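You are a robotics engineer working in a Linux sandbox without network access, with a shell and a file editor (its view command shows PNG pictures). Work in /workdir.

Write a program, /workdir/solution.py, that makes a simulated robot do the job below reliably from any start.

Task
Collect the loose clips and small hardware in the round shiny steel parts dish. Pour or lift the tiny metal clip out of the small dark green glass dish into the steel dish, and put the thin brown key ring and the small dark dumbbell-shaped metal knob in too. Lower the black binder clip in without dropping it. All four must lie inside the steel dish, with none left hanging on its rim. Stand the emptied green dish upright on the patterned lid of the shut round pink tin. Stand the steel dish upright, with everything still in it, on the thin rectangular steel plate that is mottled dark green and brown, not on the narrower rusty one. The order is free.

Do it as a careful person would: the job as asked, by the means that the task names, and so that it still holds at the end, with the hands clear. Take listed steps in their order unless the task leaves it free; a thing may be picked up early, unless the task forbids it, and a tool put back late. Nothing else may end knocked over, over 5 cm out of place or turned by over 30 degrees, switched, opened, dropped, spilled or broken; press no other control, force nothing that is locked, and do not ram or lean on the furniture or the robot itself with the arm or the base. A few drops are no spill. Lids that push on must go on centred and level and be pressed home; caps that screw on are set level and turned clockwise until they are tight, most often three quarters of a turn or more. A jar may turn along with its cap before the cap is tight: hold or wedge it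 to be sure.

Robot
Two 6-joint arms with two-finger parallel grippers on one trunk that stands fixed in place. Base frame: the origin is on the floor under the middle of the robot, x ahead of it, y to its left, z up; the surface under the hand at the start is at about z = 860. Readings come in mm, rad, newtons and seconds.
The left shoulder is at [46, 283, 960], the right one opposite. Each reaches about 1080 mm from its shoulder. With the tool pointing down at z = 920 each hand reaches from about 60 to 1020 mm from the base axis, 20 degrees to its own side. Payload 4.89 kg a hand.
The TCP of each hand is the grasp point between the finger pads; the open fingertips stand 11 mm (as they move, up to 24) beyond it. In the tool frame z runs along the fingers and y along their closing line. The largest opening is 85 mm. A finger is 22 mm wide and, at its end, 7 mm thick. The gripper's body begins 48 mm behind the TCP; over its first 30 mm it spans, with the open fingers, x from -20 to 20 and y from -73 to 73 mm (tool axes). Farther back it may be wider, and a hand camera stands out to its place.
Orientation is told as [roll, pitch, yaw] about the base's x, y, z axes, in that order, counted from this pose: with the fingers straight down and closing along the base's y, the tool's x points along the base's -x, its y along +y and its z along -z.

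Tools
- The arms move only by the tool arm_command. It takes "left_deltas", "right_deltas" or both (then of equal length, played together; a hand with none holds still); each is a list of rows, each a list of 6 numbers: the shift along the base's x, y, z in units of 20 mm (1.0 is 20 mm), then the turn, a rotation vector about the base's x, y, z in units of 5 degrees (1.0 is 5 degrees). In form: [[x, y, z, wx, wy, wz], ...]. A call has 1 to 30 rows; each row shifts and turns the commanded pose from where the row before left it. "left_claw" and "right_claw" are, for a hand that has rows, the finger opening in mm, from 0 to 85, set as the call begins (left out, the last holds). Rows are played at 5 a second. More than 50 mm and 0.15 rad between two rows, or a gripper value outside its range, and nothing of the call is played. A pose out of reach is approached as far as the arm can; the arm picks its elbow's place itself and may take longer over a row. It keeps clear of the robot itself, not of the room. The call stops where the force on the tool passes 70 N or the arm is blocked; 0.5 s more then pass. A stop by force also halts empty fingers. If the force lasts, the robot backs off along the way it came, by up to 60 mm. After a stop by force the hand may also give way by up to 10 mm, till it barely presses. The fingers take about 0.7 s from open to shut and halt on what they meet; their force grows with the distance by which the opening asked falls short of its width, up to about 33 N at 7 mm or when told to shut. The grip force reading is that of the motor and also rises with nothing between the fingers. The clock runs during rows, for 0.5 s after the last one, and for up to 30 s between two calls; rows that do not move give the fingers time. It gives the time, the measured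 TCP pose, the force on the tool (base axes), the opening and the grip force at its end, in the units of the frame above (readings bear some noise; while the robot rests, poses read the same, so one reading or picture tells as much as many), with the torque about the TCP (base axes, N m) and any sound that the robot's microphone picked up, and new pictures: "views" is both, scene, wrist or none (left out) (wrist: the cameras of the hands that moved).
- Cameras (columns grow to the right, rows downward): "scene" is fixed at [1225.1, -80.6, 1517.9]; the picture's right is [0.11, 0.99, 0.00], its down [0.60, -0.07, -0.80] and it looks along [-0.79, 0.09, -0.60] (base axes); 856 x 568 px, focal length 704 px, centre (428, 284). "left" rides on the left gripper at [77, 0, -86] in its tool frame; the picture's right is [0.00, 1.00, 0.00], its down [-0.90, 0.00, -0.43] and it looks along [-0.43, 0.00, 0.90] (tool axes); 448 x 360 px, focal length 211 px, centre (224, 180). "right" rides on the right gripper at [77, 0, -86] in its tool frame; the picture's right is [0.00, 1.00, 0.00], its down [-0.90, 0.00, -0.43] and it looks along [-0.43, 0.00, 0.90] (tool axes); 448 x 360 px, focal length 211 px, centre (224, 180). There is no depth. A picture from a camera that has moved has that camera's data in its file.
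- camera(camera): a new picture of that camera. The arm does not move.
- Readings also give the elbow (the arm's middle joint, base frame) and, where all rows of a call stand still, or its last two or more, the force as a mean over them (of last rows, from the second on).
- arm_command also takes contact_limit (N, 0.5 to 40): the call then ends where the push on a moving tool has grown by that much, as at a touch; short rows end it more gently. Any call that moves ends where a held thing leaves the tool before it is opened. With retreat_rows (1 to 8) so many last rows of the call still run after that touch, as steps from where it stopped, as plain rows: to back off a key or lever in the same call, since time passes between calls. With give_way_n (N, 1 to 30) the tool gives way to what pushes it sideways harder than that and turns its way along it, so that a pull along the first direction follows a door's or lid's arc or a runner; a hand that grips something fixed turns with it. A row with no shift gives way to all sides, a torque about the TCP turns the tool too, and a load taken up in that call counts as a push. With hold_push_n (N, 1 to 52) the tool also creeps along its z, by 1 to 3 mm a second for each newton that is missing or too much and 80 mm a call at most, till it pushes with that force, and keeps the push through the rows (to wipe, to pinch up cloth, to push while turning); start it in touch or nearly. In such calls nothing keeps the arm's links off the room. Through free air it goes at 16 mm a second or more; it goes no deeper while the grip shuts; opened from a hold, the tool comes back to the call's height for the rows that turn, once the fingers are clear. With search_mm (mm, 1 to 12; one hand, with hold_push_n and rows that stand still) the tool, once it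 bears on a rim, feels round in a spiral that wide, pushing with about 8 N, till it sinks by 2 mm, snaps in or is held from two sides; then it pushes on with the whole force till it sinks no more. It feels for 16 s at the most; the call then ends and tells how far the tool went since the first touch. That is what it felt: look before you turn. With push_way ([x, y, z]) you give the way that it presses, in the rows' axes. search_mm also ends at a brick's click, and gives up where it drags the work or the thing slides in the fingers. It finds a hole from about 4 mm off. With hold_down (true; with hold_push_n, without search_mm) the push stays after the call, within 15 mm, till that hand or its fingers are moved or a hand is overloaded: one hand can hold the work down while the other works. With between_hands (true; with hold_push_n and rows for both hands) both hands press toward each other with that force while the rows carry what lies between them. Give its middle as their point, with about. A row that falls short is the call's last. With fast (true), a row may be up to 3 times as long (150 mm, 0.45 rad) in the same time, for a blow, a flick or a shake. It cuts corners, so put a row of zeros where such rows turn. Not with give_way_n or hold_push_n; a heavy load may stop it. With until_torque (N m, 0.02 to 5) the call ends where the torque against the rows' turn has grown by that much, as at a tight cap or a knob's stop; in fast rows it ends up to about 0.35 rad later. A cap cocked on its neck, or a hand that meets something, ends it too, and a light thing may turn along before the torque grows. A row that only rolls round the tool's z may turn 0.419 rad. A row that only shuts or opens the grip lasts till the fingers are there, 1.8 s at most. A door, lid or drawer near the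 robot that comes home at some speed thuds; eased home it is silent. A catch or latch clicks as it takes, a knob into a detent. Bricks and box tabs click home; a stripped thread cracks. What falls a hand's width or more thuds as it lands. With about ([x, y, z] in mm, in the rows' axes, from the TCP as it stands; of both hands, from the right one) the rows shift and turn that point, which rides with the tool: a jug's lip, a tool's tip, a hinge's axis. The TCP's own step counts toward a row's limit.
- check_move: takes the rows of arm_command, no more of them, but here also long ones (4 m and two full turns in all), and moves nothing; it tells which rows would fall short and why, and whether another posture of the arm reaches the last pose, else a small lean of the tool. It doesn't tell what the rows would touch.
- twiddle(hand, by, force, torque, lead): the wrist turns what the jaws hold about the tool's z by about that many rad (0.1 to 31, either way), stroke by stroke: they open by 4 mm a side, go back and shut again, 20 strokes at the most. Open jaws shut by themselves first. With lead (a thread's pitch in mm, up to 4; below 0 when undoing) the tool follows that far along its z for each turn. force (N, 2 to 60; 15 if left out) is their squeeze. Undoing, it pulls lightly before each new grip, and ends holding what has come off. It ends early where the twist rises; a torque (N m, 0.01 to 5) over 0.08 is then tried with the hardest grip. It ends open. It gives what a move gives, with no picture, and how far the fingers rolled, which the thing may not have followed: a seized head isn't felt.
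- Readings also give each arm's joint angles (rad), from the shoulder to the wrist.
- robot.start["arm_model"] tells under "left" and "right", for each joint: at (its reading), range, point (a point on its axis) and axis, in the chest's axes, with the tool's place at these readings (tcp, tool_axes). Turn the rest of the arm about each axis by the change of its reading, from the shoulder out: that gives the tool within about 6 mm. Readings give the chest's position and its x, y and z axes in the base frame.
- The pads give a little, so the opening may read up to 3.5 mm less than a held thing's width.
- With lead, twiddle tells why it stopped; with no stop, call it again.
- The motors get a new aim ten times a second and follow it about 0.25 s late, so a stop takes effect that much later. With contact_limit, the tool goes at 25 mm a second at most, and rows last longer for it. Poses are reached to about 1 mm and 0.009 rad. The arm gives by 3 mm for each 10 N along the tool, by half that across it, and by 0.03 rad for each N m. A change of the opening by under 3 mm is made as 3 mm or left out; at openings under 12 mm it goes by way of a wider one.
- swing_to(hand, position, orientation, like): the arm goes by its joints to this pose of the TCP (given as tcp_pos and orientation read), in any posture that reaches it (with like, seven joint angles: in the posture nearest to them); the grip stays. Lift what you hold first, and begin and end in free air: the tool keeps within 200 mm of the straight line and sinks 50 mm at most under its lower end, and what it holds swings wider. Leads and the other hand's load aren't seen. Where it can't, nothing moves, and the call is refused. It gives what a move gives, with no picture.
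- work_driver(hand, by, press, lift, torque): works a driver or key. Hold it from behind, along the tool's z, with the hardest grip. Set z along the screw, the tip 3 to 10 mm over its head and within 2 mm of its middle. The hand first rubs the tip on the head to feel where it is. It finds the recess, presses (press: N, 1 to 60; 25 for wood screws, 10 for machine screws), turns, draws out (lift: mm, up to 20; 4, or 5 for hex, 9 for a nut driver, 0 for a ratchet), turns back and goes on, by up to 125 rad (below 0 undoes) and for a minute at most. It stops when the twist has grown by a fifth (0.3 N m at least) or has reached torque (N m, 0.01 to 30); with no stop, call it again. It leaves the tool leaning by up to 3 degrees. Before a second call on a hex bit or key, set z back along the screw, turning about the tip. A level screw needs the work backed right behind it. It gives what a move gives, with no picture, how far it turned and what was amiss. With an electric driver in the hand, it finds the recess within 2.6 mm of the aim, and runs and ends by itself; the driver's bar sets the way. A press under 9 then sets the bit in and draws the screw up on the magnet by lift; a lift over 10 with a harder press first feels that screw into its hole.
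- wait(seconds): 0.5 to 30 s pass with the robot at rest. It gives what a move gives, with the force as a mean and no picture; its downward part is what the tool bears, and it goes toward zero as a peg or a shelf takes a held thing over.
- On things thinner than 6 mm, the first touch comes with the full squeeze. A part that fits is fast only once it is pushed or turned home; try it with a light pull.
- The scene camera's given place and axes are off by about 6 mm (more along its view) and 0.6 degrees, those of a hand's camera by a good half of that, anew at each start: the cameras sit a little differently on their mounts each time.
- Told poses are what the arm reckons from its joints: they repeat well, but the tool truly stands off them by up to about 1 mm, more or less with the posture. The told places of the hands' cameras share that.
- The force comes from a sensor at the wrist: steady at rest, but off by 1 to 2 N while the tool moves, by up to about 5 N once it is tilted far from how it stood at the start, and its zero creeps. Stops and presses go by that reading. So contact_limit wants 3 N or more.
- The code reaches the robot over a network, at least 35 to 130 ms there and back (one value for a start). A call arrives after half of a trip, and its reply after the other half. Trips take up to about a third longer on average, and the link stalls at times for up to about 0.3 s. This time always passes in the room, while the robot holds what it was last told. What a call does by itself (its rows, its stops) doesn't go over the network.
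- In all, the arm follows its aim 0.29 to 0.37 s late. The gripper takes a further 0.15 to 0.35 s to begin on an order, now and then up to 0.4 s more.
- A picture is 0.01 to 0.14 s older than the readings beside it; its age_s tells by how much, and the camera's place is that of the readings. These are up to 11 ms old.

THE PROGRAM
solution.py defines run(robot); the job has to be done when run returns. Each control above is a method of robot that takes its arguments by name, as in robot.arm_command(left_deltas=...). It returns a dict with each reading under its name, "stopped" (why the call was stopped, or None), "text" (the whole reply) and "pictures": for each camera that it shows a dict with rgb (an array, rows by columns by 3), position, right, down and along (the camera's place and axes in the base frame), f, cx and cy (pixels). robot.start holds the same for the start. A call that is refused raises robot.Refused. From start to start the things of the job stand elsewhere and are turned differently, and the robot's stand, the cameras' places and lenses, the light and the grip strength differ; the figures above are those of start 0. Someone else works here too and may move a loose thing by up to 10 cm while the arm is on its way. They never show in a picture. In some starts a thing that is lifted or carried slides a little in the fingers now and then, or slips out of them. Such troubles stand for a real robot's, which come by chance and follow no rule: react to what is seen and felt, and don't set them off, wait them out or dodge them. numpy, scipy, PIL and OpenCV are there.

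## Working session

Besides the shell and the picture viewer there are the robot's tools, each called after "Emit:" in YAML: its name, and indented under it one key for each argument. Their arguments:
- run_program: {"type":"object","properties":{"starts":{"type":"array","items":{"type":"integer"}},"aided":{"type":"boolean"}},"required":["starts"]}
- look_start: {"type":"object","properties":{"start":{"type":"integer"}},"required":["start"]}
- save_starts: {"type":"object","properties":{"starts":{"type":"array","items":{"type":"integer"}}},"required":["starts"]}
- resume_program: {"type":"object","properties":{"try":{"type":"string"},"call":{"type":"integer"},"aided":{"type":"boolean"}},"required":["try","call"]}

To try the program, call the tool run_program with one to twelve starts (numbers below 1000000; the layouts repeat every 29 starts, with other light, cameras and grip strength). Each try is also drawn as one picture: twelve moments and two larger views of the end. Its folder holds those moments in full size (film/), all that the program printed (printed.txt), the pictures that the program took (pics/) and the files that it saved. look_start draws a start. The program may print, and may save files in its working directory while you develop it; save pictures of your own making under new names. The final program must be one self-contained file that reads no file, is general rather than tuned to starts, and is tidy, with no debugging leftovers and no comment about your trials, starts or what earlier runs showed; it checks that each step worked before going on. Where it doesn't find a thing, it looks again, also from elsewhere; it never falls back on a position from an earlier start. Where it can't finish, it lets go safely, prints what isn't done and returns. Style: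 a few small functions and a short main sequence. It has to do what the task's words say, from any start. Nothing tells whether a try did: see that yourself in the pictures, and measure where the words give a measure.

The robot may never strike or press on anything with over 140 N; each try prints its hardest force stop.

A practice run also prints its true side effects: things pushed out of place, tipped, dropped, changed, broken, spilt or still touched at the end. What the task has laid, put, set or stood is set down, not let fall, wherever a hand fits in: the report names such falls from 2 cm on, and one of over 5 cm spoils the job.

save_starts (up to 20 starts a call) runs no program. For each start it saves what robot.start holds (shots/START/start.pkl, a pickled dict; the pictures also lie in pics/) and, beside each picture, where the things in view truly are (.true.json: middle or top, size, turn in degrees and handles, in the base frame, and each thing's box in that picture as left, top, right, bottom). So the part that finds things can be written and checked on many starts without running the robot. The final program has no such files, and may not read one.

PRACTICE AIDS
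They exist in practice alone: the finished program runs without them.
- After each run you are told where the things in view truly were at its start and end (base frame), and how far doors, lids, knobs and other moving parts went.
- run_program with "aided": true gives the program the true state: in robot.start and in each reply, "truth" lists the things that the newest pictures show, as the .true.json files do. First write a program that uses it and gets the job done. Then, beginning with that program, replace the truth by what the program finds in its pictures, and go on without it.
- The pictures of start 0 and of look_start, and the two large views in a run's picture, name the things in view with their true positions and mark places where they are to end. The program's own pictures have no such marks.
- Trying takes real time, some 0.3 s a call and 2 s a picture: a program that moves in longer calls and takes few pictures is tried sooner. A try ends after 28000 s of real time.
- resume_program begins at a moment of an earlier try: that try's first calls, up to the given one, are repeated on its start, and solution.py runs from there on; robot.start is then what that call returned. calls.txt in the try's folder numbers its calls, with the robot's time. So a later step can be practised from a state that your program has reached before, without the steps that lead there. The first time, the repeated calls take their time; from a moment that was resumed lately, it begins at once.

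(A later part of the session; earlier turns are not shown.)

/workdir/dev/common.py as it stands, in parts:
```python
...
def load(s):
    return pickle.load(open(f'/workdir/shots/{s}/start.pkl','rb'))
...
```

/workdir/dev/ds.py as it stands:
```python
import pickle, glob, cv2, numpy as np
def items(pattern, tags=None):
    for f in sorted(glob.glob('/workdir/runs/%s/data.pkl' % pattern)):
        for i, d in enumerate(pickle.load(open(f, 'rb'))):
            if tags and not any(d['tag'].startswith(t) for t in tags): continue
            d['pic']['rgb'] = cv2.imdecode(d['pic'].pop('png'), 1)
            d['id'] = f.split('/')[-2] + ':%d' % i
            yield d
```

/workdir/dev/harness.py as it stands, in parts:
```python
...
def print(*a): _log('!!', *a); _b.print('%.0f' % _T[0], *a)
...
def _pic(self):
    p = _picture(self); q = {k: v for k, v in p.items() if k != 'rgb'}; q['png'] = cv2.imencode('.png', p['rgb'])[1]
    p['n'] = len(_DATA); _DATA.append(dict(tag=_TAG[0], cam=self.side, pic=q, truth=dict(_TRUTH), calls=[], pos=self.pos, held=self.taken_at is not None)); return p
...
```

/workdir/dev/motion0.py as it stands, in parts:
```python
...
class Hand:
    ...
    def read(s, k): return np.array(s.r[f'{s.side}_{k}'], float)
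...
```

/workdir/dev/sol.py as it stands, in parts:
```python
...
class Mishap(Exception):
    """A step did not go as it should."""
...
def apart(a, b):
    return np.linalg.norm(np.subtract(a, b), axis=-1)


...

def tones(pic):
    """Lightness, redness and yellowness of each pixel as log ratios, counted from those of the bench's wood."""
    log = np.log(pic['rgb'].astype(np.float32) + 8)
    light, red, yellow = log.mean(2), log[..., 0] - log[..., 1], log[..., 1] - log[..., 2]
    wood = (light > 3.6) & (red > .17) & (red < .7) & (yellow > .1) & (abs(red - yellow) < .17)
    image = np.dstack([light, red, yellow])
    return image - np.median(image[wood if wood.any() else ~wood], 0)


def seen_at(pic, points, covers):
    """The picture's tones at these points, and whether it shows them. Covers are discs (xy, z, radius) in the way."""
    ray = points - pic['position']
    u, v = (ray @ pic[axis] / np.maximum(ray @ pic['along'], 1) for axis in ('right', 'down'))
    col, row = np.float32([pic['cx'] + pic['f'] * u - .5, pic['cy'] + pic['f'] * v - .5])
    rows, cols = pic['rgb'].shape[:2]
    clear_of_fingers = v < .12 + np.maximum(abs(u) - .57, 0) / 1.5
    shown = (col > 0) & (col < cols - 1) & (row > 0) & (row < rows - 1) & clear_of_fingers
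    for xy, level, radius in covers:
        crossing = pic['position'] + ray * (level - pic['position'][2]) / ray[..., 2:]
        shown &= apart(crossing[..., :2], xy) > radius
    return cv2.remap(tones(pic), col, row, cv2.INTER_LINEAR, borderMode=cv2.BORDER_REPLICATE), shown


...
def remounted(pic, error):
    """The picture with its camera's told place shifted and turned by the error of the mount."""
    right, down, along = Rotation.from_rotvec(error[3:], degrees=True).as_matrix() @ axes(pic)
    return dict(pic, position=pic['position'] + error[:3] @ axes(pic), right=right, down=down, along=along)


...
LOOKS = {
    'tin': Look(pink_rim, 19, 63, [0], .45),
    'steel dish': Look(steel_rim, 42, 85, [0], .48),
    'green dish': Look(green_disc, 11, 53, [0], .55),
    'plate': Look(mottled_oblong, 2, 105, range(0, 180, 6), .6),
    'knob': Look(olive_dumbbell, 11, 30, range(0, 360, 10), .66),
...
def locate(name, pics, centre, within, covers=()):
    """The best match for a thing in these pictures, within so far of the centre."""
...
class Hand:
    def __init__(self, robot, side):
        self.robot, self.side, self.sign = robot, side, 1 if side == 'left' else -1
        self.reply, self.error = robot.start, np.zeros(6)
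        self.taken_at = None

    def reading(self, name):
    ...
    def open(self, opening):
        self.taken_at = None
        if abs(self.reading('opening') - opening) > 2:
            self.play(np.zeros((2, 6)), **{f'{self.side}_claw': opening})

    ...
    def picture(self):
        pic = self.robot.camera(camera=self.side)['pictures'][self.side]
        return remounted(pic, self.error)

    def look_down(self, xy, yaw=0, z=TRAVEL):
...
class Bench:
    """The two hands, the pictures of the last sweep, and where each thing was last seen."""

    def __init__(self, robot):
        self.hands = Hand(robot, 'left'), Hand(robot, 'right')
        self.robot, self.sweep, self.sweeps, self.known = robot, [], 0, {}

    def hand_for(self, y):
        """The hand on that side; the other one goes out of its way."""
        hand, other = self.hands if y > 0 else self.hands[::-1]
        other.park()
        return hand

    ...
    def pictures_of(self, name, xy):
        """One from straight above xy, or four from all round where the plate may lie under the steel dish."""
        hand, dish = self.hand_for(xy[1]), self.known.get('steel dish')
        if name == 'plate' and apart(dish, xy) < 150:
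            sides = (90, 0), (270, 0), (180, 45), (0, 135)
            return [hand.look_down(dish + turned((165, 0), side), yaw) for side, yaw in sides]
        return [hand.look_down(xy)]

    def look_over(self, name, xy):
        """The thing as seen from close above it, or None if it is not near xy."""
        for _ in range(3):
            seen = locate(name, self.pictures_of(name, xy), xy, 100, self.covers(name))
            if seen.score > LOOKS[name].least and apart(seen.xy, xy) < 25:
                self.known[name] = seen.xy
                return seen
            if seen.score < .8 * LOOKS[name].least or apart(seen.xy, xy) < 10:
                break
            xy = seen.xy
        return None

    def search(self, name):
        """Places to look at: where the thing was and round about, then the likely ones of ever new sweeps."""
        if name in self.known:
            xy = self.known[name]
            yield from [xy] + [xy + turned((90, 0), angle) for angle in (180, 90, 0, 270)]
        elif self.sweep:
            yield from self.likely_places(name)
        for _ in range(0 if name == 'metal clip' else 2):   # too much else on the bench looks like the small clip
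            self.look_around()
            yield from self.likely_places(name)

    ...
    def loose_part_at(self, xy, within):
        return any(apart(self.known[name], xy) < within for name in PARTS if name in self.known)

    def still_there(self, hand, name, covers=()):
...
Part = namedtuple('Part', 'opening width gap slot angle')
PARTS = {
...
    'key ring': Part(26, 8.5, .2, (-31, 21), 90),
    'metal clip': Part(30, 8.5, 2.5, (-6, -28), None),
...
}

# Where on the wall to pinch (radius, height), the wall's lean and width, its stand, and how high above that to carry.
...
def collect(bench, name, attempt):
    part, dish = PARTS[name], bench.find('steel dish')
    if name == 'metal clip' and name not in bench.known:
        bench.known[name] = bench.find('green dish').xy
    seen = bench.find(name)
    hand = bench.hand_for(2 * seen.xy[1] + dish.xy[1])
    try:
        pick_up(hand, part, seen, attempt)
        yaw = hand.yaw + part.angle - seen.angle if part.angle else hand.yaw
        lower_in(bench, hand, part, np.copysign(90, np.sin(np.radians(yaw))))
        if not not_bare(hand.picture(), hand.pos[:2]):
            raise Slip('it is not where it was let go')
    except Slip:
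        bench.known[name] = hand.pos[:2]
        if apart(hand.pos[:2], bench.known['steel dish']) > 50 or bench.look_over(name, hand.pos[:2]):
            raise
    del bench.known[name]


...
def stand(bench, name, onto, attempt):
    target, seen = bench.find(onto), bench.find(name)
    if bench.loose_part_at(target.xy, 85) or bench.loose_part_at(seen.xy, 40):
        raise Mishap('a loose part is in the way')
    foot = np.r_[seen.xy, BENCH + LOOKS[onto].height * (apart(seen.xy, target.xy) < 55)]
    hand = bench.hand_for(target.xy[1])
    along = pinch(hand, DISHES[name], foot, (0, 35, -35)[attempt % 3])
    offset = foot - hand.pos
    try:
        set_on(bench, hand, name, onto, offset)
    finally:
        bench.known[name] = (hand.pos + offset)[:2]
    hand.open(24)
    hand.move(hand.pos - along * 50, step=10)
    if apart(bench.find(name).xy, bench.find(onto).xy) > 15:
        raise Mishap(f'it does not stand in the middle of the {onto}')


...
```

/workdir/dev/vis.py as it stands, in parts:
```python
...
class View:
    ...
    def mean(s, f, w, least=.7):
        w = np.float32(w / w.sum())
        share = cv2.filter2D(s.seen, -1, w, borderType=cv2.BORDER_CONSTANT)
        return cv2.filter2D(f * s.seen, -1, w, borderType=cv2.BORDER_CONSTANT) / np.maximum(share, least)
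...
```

View /workdir/dev/a.png

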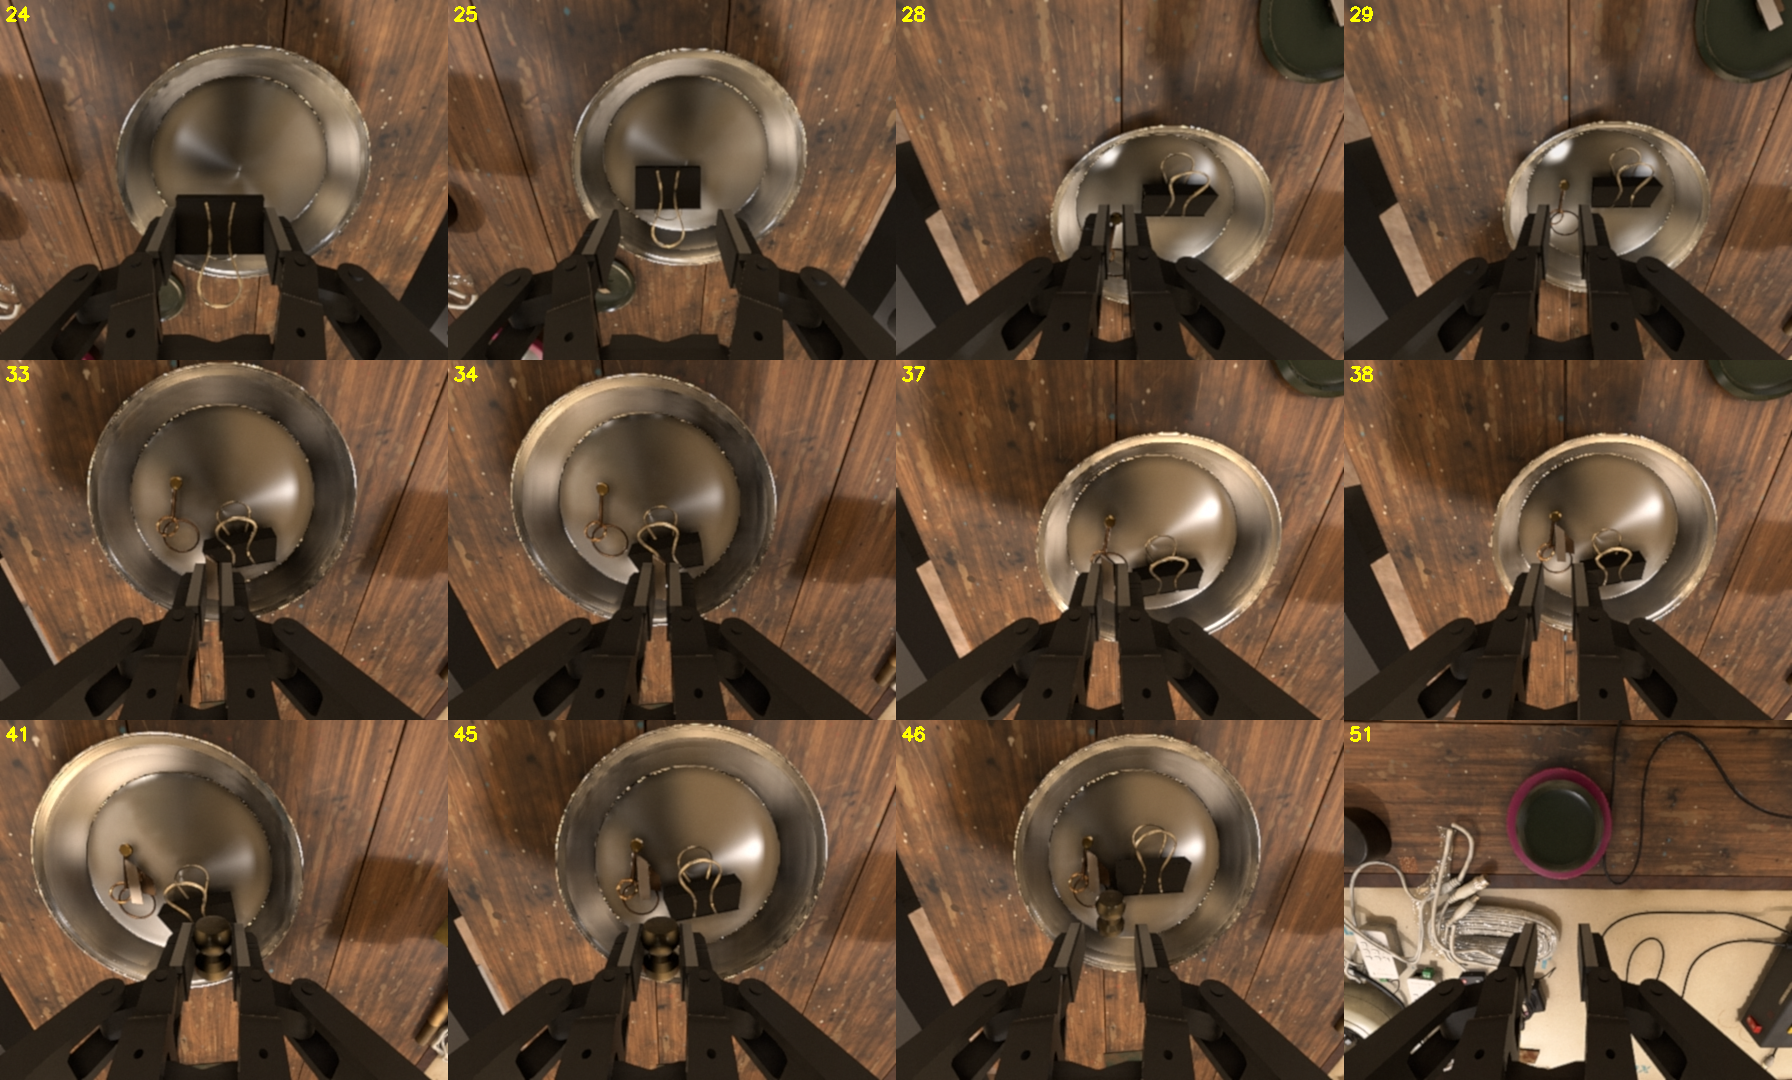

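View /workdir/dev/b.png

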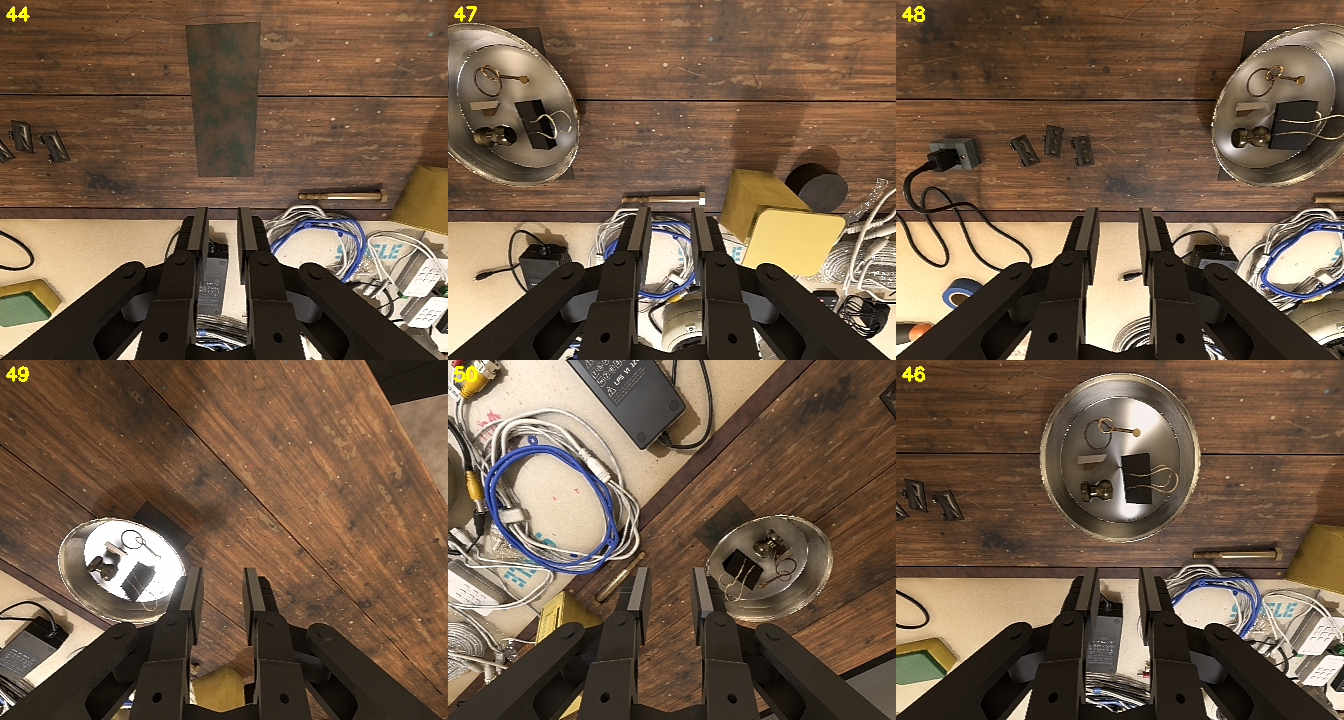

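```bash
cd /workdir/dev; cp sol.py sol_v3.py; python - <<'EOF'
s=open('sol.py').read()
def rep(a,b):
    global s
    assert s.count(a)==1,(s.count(a),a)
    s=s.replace(a,b)
rep('''def tones(pic):
    """Lightness, redness and yellowness of each pixel as log ratios, counted from those of the bench's wood."""
    log = np.log(pic['rgb'].astype(np.float32) + 8)
    light, red, yellow = log.mean(2), log[..., 0] - log[..., 1], log[..., 1] - log[..., 2]
    wood = (light > 3.6) & (red > .17) & (red < .7) & (yellow > .1) & (abs(red - yellow) < .17)
    image = np.dstack([light, red, yellow])
    return image - np.median(image[wood if wood.any() else ~wood], 0)
''','''def tones(rgb):
    """Lightness, redness and yellowness of each pixel, as log ratios."""
    log = np.log(rgb.astype(np.float32) + 8)
    return np.dstack([log.mean(2), log[..., 0] - log[..., 1], log[..., 1] - log[..., 2]])


def against_wood(image, wood):
    """Tones counted from those of the bench's wood in the same picture, given roughly what these are."""
    image = image - wood
    light, red, yellow = cv2.split(image)
    wooden = (light > -.9) & (red > -.11) & (red < .4) & (yellow > -.2) & (abs(red - yellow) < .17)
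    return image - np.median(image[wooden], 0) if wooden.any() else image
''')
rep("cv2.remap(tones(pic), col","cv2.remap(pic['tones'], col")
rep('''        self.reply, self.error = robot.start, np.zeros(6)
        self.taken_at = None
''','''        self.reply, self.error = robot.start, np.zeros(6)
        self.wood = self.taken_at = None
''')
rep('''        return remounted(pic, self.error)
''','''        image = tones(pic['rgb'])
        if self.wood is None:   # the first picture is one of the bench's wood, and tells this camera's colour cast
            self.wood = np.median(image[20:200, 80:-80], (0, 1))
        return dict(remounted(pic, self.error), tones=against_wood(image, self.wood))
''')
rep("        self.robot, self.sweep, self.sweeps, self.known = robot, [], 0, {}\n","        self.robot, self.sweep, self.sweeps = robot, [], 0\n        self.known, self.loose = {}, set(PARTS)\n")
rep('"""The two hands, the pictures of the last sweep, and where each thing was last seen."""','"""The two hands, the pictures of the last sweep, where each thing was last seen, and the parts still to get."""')
rep('''        hand, dish = self.hand_for(xy[1]), self.known.get('steel dish')
''','''        hand, dish = self.hand_for(xy[1]), self.known.get('steel dish', np.inf)
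''')
rep('''        """The thing as seen from close above it, or None if it is not near xy."""
''','''        """The thing as seen from close above it, or None. Just where it is expected, a fainter match will do."""
''')
rep('''            if seen.score > LOOKS[name].least and apart(seen.xy, xy) < 25:
''','''            expected = apart(seen.xy, self.known.get(name, np.inf)) < 8
            if seen.score > LOOKS[name].least * (.7 if expected else 1) and apart(seen.xy, xy) < 25:
''')
rep('''then the likely ones of ever new sweeps."""''','''then the likely ones of a new sweep."""''')
rep('''        for _ in range(0 if name == 'metal clip' else 2):   # too much else on the bench looks like the small clip
''','''        if name != 'metal clip':   # too much else on the bench looks like the small clip
''')
rep('''        return any(apart(self.known[name], xy) < within for name in PARTS if name in self.known)
''','''        """Whether a part that is not yet in the steel dish may lie there."""
        return any(apart(self.known.get(name, xy), xy) < within for name in self.loose)
''')
rep("    del bench.known[name]\n","    bench.loose.remove(name)\n")
rep("raise Mishap('a loose part is in the way')","raise Mishap('a loose part may be in the way')")
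rep('''    'binder clip': Part(64, 50, 1.0, (12, 16), 90),
''','')
rep('''    'knob': Part(38, 22, 1.0, (22, -24), None),
''','''    'knob': Part(38, 22, 1.0, (22, -24), None),
    'binder clip': Part(64, 50, 1.0, (12, 16), 90),   # last, as its handle stands above the rim
''')
open('sol.py','w').write(s)
h=open('harness.py').read()
h=h.replace("if k != 'rgb'}","if k not in ('rgb', 'tones')}")
open('harness.py','w').write(h)
d=open('ds.py').read()
d='''import pickle, glob, cv2, numpy as np
from sol import tones, against_wood
def items(pattern, tags=None):
    for f in sorted(glob.glob('/workdir/runs/%s/data.pkl' % pattern)):
        wood = {}
        for i, d in enumerate(pickle.load(open(f, 'rb'))):
            skip = tags and not any(d['tag'].startswith(t) for t in tags)
            if skip and d['cam'] in wood: continue
            d['pic']['rgb'] = cv2.imdecode(d['pic'].pop('png'), 1)
            im = tones(d['pic']['rgb'])
            if d['cam'] not in wood: wood[d['cam']] = np.median(im[20:200, 80:-80], (0, 1))
            if skip: continue
            d['pic']['tones'] = against_wood(im, wood[d['cam']]); d['wood'] = wood[d['cam']]
            d['id'] = f.split('/')[-2] + ':%d' % i
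            yield d
'''
open('ds.py','w').write(d)
EOF
awk 'length>120' sol.py
cat > e_n.py <<'EOF'
# replays the close looks with the present scorers
from ds import *
from sol import *
import sys, collections
cv2.setNumThreads(1)
np.set_printoptions(precision=2,suppress=True,linewidth=220)
R=collections.defaultdict(list)
for pat in sys.argv[1:]:
  for f in sorted(glob.glob('/workdir/runs/%s/data.pkl'%pat)):
    run=f.split('/')[-2]; its=[]
    for k,d in enumerate(items(run)):
        its.append(d)
        if k>75: break
    if run.endswith('752648'):
        its+=[d for d in items(run,['stand the green'])]
    for k,d in enumerate(its):
        for name,centre,within,covers,old in d['calls']:
            if within>150: continue
            pics=[d['pic']]
            if name=='plate' and k+3<len(its) and not its[k+1]['calls']: pics=[x['pic'] for x in its[k:k+4]]; key='plate round'
            else: key=name+(' held' if within==120 else '')
            s=locate(name,pics,centre,within,covers)
            R[key].append((s.score,old[0],apart(s.xy,old[1]),d['id'],s.xy))
for k,v in sorted(R.items()):
    a=np.array([x[:3] for x in v]); print(k,len(v),'new pct 0,5,50',np.percentile(a[:,0],[0,5,50]),'old',np.percentile(a[:,1],[0,5,50]))
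    for x in sorted(v,key=lambda x:x[0])[:4]+[x for x in v if abs(x[0]-x[1])>.06 or x[2]>4][:8]: print('      %.2f old %.2f moved %.1f'%x[:3],*x[3:])
EOF
(python e_n.py '014*' '015*' > o1.txt &  python e_n.py '017*' > o2.txt; wait); cat o1.txt o2.txt
```

```text
binder clip 17 new pct 0,5,50 [0.67 0.67 0.74] old [0.66 0.67 0.73]
      0.67 old 0.67 moved 0.0 015_start114:23 [ 556.5 -354.5]
      0.67 old 0.66 moved 0.0 014_start104:21 [ 562.5 -411.5]
      0.69 old 0.70 moved 0.0 014_start101:21 [ 502.5 -264.5]
      0.71 old 0.73 moved 0.0 014_start108:21 [ 526.5 -309.5]
green dish 45 new pct 0,5,50 [0.77 0.78 0.8 ] old [0.77 0.78 0.8 ]
      0.77 old 0.77 moved 0.0 015_start112:42 [684.7 323.7]
      0.77 old 0.77 moved 0.0 015_start115:31 [550.5 149.5]
      0.78 old 0.78 moved 0.0 014_start106:29 [549.  149.5]
      0.78 old 0.77 moved 1.5 015_start114:42 [683.9 325.3]
key ring 34 new pct 0,5,50 [0.23 0.25 0.51] old [0.23 0.25 0.51]
      0.23 old 0.23 moved 0.0 014_start109:67 [ 657.32 -147.76]
      0.24 old 0.24 moved 0.0 014_start109:53 [ 613.5 -287. ]
      0.26 old 0.26 moved 0.0 014_start109:54 [ 468.  -363.5]
      0.26 old 0.26 moved 0.0 014_start109:50 [ 552.  -162.5]
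knob 15 new pct 0,5,50 [0.77 0.78 0.81] old [0.67 0.74 0.81]
      0.77 old 0.77 moved 0.0 014_start101:34 [766.5 200.5]
      0.79 old 0.78 moved 0.0 015_start112:36 [717. 151.]
      0.79 old 0.79 moved 0.0 014_start105:34 [717. 151.]
      0.79 old 0.79 moved 0.0 014_start100:34 [715.5 151. ]
      0.79 old 0.67 moved 0.0 015_start114:36 [715.5 151. ]
metal clip 16 new pct 0,5,50 [0.83 0.83 0.86] old [0.84 0.86 0.87]
      0.83 old 0.87 moved 0.0 014_start104:30 [597. 196.]
      0.83 old 0.87 moved 0.0 014_start107:30 [597. 199.]
      0.84 old 0.88 moved 0.0 014_start102:30 [547.5 247. ]
      0.84 old 0.84 moved 0.0 015_start114:32 [546. 197.]
plate 15 new pct 0,5,50 [0.77 0.79 0.82] old [0.77 0.77 0.82]
      0.77 old 0.77 moved 0.0 014_start102:42 [ 709.5 -268. ]
      0.80 old 0.77 moved 0.0 015_start113:44 [ 541.5 -175. ]
      0.80 old 0.80 moved 0.0 014_start105:42 [ 606. -202.]
      0.81 old 0.81 moved 0.0 015_start112:44 [ 538.5 -188.5]
plate round 15 new pct 0,5,50 [0.64 0.65 0.71] old [0.64 0.64 0.71]
      0.64 old 0.64 moved 0.0 014_start102:45 [ 711. -268.]
      0.65 old 0.64 moved 0.0 015_start113:47 [ 543.  -176.5]
      0.67 old 0.67 moved 0.0 014_start105:45 [ 606.  -200.5]
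      0.68 old 0.65 moved 1.5 014_start108:45 [ 571.5 -307. ]
steel dish 97 new pct 0,5,50 [0.68 0.71 0.76] old [0.68 0.71 0.76]
      0.68 old 0.68 moved 0.0 014_start102:44 [ 703.4 -268.1]
      0.69 old 0.69 moved 0.0 015_start115:46 [ 662.6 -418.2]
      0.70 old 0.70 moved 0.0 015_start115:22 [343.5 125.5]
      0.70 old 0.70 moved 0.0 014_start104:43 [475.5 -14. ]
steel dish held 92 new pct 0,5,50 [0.52 0.57 0.67] old [0.52 0.57 0.66]
      0.52 old 0.52 moved 0.0 014_start109:24 [520.5 -86.5]
      0.53 old 0.53 moved 0.0 014_start100:22 [469.5 -25. ]
      0.53 old 0.53 moved 0.0 014_start100:26 [469.5 -25. ]
      0.56 old 0.56 moved 0.0 014_start109:25 [522. -88.]
tin 30 new pct 0,5,50 [0.71 0.73 0.77] old [0.71 0.73 0.77]
      0.71 old 0.71 moved 0.0 014_start105:37 [681. 323.]
      0.73 old 0.73 moved 0.0 014_start106:37 [681. 274.]
      0.73 old 0.74 moved 0.0 014_start108:37 [631.5 323. ]
      0.74 old 0.74 moved 0.0 014_start103:54 [681.  273.5]
tin held 15 new pct 0,5,50 [0.57 0.57 0.6 ] old [0.57 0.57 0.6 ]
      0.57 old 0.57 moved 0.0 014_start105:39 [681. 326.]
      0.57 old 0.57 moved 0.0 014_start103:56 [679.5 275. ]
      0.58 old 0.58 moved 0.0 015_start113:41 [631.5 374. ]
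      0.58 old 0.58 moved 1.5 014_start108:39 [630.  324.5]
binder clip 11 new pct 0,5,50 [0.64 0.65 0.7 ] old [0.63 0.65 0.71]
      0.64 old 0.63 moved 0.0 017_start560181:23 [ 562.5 -414.5]
      0.66 old 0.67 moved 0.0 017_start497621:23 [ 646.5 -384.5]
      0.70 old 0.69 moved 0.0 017_start440902:23 [ 735.  -230.5]
      0.70 old 0.71 moved 0.0 017_start920469:23 [ 517.5 -380. ]
green dish 35 new pct 0,5,50 [0.74 0.77 0.79] old [0.74 0.77 0.79]
      0.74 old 0.74 moved 0.0 017_start752648:515 [683.8  326.06]
      0.77 old 0.77 moved 0.0 017_start502873:34 [550.5 202. ]
      0.77 old 0.77 moved 0.0 017_start804708:42 [686.  276.3]
      0.77 old 0.78 moved 0.0 017_start222790:42 [634.  374.2]
key ring 13 new pct 0,5,50 [0.51 0.52 0.57] old [0.51 0.52 0.57]
      0.51 old 0.51 moved 0.0 017_start222790:27 [ 262.5 -190. ]
      0.52 old 0.52 moved 0.0 017_start502873:29 [ 382.5 -309.5]
      0.54 old 0.54 moved 0.0 017_start735593:27 [ 403.5 -248. ]
      0.54 old 0.54 moved 0.0 017_start502873:30 [ 385.5 -311. ]
knob 11 new pct 0,5,50 [0.73 0.75 0.81] old [0.73 0.75 0.8 ]
      0.73 old 0.73 moved 0.0 017_start804708:36 [717.  101.5]
      0.77 old 0.77 moved 0.0 017_start920469:36 [715.5 101.5]
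      0.78 old 0.78 moved 0.0 017_start735593:36 [766.5 202. ]
      0.78 old 0.78 moved 0.0 017_start497621:36 [766.5 101.5]
metal clip 11 new pct 0,5,50 [0.82 0.82 0.85] old [0.82 0.82 0.85]
      0.82 old 0.82 moved 0.0 017_start804708:32 [547.5 148. ]
      0.82 old 0.82 moved 0.0 017_start502873:35 [547.5 199. ]
      0.84 old 0.84 moved 0.0 017_start497621:32 [597. 148.]
      0.85 old 0.85 moved 0.0 017_start222790:32 [496.5 247. ]
plate 12 new pct 0,5,50 [0.05 0.44 0.82] old [0.54 0.66 0.82]
      0.05 old 0.54 moved 82.2 017_start735593:75 [ 733.5 -221.5]
      0.76 old 0.75 moved 0.0 017_start440902:44 [ 709.5 -268. ]
      0.77 old 0.77 moved 1.5 017_start735593:44 [ 654.  -191.5]
      0.79 old 0.79 moved 0.0 017_start497621:44 [ 684. -407.]
      0.05 old 0.54 moved 82.2 017_start735593:75 [ 733.5 -221.5]
plate round 17 new pct 0,5,50 [0.53 0.53 0.66] old [0.54 0.54 0.66]
      0.53 old 0.54 moved 0.0 017_start735593:55 [ 657.  -191.5]
      0.53 old 0.54 moved 0.0 017_start735593:67 [ 657.  -191.5]
      0.53 old 0.54 moved 0.0 017_start735593:51 [ 657.  -191.5]
      0.53 old 0.54 moved 0.0 017_start735593:71 [ 657.  -191.5]
steel dish 83 new pct 0,5,50 [0.4  0.42 0.75] old [0.35 0.42 0.75]
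      0.40 old 0.41 moved 0.0 017_start752648:38 [ 811.82 -112.26]
      0.41 old 0.43 moved 0.0 017_start752648:69 [ 812.5 -114.8]
      0.42 old 0.44 moved 1.5 017_start752648:72 [ 812.5 -114.8]
      0.42 old 0.45 moved 0.0 017_start752648:41 [ 811.82 -112.26]
      0.76 old 0.35 moved 3.4 017_start752648:22 [447.   8.]
      0.75 old 0.40 moved 2.1 017_start752648:37 [447.32   7.74]
      0.75 old 0.43 moved 2.1 017_start752648:40 [447.32   7.74]
      0.75 old 0.42 moved 3.0 017_start752648:55 [446.52   8.9 ]
      0.75 old 0.42 moved 3.0 017_start752648:68 [446.5   8.7]
      0.74 old 0.43 moved 1.5 017_start752648:71 [446.5   8.7]
steel dish held 52 new pct 0,5,50 [0.55 0.55 0.67] old [0.55 0.55 0.67]
      0.55 old 0.55 moved 0.0 017_start244158:24 [309.  38.]
      0.55 old 0.55 moved 0.0 017_start560181:28 [478.5 -11.5]
      0.55 old 0.55 moved 0.0 017_start735593:28 [417.   23.5]
      0.55 old 0.55 moved 0.0 017_start327097:28 [556.5 -32.5]
tin 24 new pct 0,5,50 [0.74 0.75 0.77] old [0.74 0.75 0.77]
      0.74 old 0.74 moved 0.0 017_start560181:39 [733.5 323. ]
      0.75 old 0.75 moved 0.0 017_start920469:39 [682.5 272.5]
      0.75 old 0.75 moved 0.0 017_start735593:39 [732.  372.5]
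      0.75 old 0.75 moved 0.0 017_start804708:39 [682.5 274. ]
tin held 12 new pct 0,5,50 [0.54 0.56 0.62] old [0.54 0.56 0.62]
      0.54 old 0.54 moved 0.0 017_start53925:49 [730.5 375.5]
      0.58 old 0.58 moved 0.0 017_start920469:41 [682.5 272.5]
      0.61 old 0.61 moved 0.0 017_start440902:41 [681. 374.]
      0.61 old 0.61 moved 0.0 017_start752648:514 [681.7  323.86]
```

```bash
cd /workdir/dev; cat > e_o.py <<'EOF'
# true and false scores in the first sweep
from ds import *
from sol import *
import sys
cv2.setNumThreads(1)
np.set_printoptions(precision=2,suppress=True,linewidth=220)
out=[]
for pat in sys.argv[2:]:
  for f in sorted(glob.glob('/workdir/runs/%s/data.pkl'%pat)):
    run=f.split('/')[-2]
    if run.endswith(('109','752648')): continue
    its=[]
    for k,d in enumerate(items(run)):
        its.append(d)
        if k>60: break
    first={}
    for d in its:
        for c in d['calls']:
            if c[2]==100 and c[4][0]>LOOKS[c[0]].least: first.setdefault(c[0],c)
    for name,c0 in first.items():
        if name=='metal clip': continue
        res=[(locate(name,[d['pic']],c[1],c[2],c[3]),d['id']) for d in its for c in d['calls'] if c[0]==name and c[2]==190]
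        t=max([(s.score,i) for s,i in res if apart(s.xy,c0[4][1])<30],default=(0,''))
        fa=max([(s.score,i,tuple(s.xy)) for s,i in res if apart(s.xy,c0[4][1])>=50],default=(0,'',0))
        out.append((name,t,fa,c0[4][0]))
pickle.dump(out,open(sys.argv[1],'wb'))
EOF
(timeout 560 python e_o.py h0.pkl '014*' '015_start11[0-2]' & timeout 560 python e_o.py h1.pkl '017*' '015_start11[3-5]'; wait); python - <<'EOF'
import pickle,numpy as np
np.set_printoptions(precision=2,suppress=True,linewidth=220)
o=pickle.load(open('/workdir/dev/h0.pkl','rb'))+pickle.load(open('/workdir/dev/h1.pkl','rb'))
for n in sorted({x[0] for x in o}):
    v=[x for x in o if x[0]==n]; t=np.array([x[1][0] for x in v]); f=np.array([x[2][0] for x in v]); c=np.array([x[3] for x in v])
    print(n,len(v),'sweep true',np.percentile(t,[0,10,50]),'false',np.percentile(f,[50,90,100]),'margin',np.sort(t-f)[:3],'close',np.percentile(c,[0,10,50]), v[f.argmax()][2])
EOF
```

```text
Traceback (most recent call last):
  File "<stdin>", line 5, in <module>
IndexError: invalid index to scalar variable.
```

Emit:
save_starts:
  starts: [600000,600001,600002,600003,600004,600005,600006,600007,600008,600009,600010,600011,600012,600013,600014,600015,600016,600017,600018,752648]

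```text
shots/600000: start.pkl, pics/000_scene.true.json, pics/000_right.true.json, pics/000_left.true.json
shots/600001: start.pkl, pics/000_scene.true.json, pics/000_right.true.json, pics/000_left.true.json
shots/600002: start.pkl, pics/000_scene.true.json, pics/000_right.true.json, pics/000_left.true.json
shots/600003: start.pkl, pics/000_scene.true.json, pics/000_right.true.json, pics/000_left.true.json
shots/600004: start.pkl, pics/000_scene.true.json, pics/000_right.true.json, pics/000_left.true.json
shots/600005: start.pkl, pics/000_scene.true.json, pics/000_right.true.json, pics/000_left.true.json
shots/600006: start.pkl, pics/000_scene.true.json, pics/000_right.true.json, pics/000_left.true.json
shots/600007: start.pkl, pics/000_scene.true.json, pics/000_right.true.json, pics/000_left.true.json
shots/600008: start.pkl, pics/000_scene.true.json, pics/000_right.true.json, pics/000_left.true.json
shots/600009: start.pkl, pics/000_scene.true.json, pics/000_right.true.json, pics/000_left.true.json
shots/600010: start.pkl, pics/000_scene.true.json, pics/000_right.true.json, pics/000_left.true.json
shots/600011: start.pkl, pics/000_scene.true.json, pics/000_right.true.json, pics/000_left.true.json
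shots/600012: start.pkl, pics/000_scene.true.json, pics/000_right.true.json, pics/000_left.true.json
shots/600013: start.pkl, pics/000_scene.true.json, pics/000_right.true.json, pics/000_left.true.json
shots/600014: start.pkl, pics/000_scene.true.json, pics/000_right.true.json, pics/000_left.true.json
shots/600015: start.pkl, pics/000_scene.true.json, pics/000_right.true.json, pics/000_left.true.json
shots/600016: start.pkl, pics/000_scene.true.json, pics/000_right.true.json, pics/000_left.true.json
shots/600017: start.pkl, pics/000_scene.true.json, pics/000_right.true.json, pics/000_left.true.json
shots/600018: start.pkl, pics/000_scene.true.json, pics/000_right.true.json, pics/000_left.true.json
shots/752648: start.pkl, pics/000_scene.true.json, pics/000_right.true.json, pics/000_left.true.json
```

```bash
cd /workdir/dev; ls -la h0.pkl h1.pkl; python - <<'EOF'
import pickle,numpy as np
for f in ('h0.pkl','h1.pkl'):
    o=pickle.load(open('/workdir/dev/'+f,'rb')); print(f,len(o),o[0])
EOF
cat > e_p.py <<'EOF'
import pickle,glob,cv2,numpy as np,sys
from sol import tones
np.set_printoptions(precision=2,suppress=True,linewidth=220)
rows=[]
for f in sorted(glob.glob('/workdir/shots/*/start.pkl')):
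    s=pickle.load(open(f,'rb')); n=f.split('/')[-2]
    for c in ('left','right'):
        p=s['pictures'][c]; im=tones(p['rgb']); w=np.median(im[110:200,60:-60],(0,1))
        g=p['rgb'].astype(np.float32).mean(2); body=p['rgb'][335:358,190:260].astype(np.float32)
        noise=(body-cv2.GaussianBlur(body,(0,0),2)).std()
        sharp=np.percentile(abs(cv2.Sobel(np.log(g+8),-1,1,0))[200:340],99.5)
        rows.append((n,c,*w,noise,sharp,p['f'],(p['rgb'].max(2)>250).mean()))
a=np.array([r[2:] for r in rows]); print(len(rows))
for k,name in enumerate(['light','red','yellow','noise','sharp','f','clip']):
    o=np.argsort(a[:,k]); print(name,np.percentile(a[:,k],[5,50,95]),'low',[(rows[i][0],rows[i][1][0],round(float(a[i,k]),2)) for i in o[:4]],'high',[(rows[i][0],rows[i][1][0],round(float(a[i,k]),2)) for i in o[-4:]])
EOF
python e_p.py
```

```text
-rw-r--r-- 1 agent agent 23534 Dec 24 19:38 h0.pkl
-rw-r--r-- 1 agent agent 23286 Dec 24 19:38 h1.pkl
h0.pkl 112 ('008_start36:3', 'survey', np.float64(627.8647602039664), array([0., 0., 0., 0., 0., 0.], dtype=float32), array([0., 0., 0., 0., 0., 0.], dtype=float32), array([0.33039752, 0.3310714 , 0.34218276, 0.40528733, 0.4201533 ,
       0.38745314], dtype=float32))
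h1.pkl 111 ('008_start36:4', 'survey', np.float64(260.2663982008143), array([0., 0., 0., 0., 0., 0.], dtype=float32), array([0., 0., 0., 0., 0., 0.], dtype=float32), array([0.34558386, 0.3444961 , 0.30642083, 0.3900719 , 0.40448725,
       0.39371413], dtype=float32))
98
light [4.19 4.38 4.57] low [('600015', 'l', 4.14), ('24', 'r', 4.15), ('600008', 'r', 4.15), ('23', 'l', 4.16)] high [('600000', 'l', 4.63), ('600004', 'r', 4.64), ('752648', 'r', 4.66), ('13', 'r', 4.68)]
red [0.22 0.28 0.32] low [('752648', 'l', 0.05), ('6', 'l', 0.2), ('16', 'r', 0.21), ('600007', 'r', 0.21)] high [('23', 'l', 0.33), ('13', 'l', 0.34), ('12', 'r', 0.35), ('600015', 'r', 0.36)]
yellow [0.24 0.3  0.33] low [('752648', 'l', 0.17), ('600007', 'r', 0.23), ('600015', 'l', 0.23), ('6', 'l', 0.24)] high [('13', 'l', 0.34), ('26', 'l', 0.34), ('600005', 'l', 0.34), ('14', 'r', 0.34)]
noise [ 0.69  2.34 27.75] low [('600007', 'l', 0.64), ('0', 'r', 0.65), ('13', 'r', 0.65), ('2', 'l', 0.66)] high [('1', 'r', 29.19), ('21', 'l', 30.64), ('600001', 'l', 31.12), ('17', 'l', 35.03)]
sharp [3.99 5.27 7.41] low [('10', 'l', 3.25), ('600014', 'l', 3.85), ('600006', 'l', 3.88), ('600008', 'l', 3.95)] high [('25', 'l', 8.73), ('9', 'r', 8.8), ('2', 'r', 9.49), ('600017', 'r', 9.57)]
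f [210.7 210.7 210.7] low [('0', 'l', 210.7), ('0', 'r', 210.7), ('1', 'l', 210.7), ('1', 'r', 210.7)] high [('8', 'l', 210.7), ('8', 'r', 210.7), ('9', 'l', 210.7), ('9', 'r', 210.7)]
clip [0.   0.   0.05] low [('0', 'r', 0.0), ('1', 'l', 0.0), ('11', 'l', 0.0), ('10', 'l', 0.0)] high [('2', 'r', 0.08), ('600000', 'l', 0.09), ('752648', 'r', 0.09), ('13', 'r', 0.13)]
```

```bash
cd /workdir/dev; sed -i "s/Look(steel_rim, 42, 85, \[0\], .48)/Look(steel_rim, 42, 85, [0], .55)/" sol.py; cat sol.py harness.py > ../solution.py; rm h0.pkl h1.pkl; (nohup python e_o.py h0.pkl '014*' '015*' '017*' > o1.txt 2>&1 &) ; echo started
```

```text
started
```

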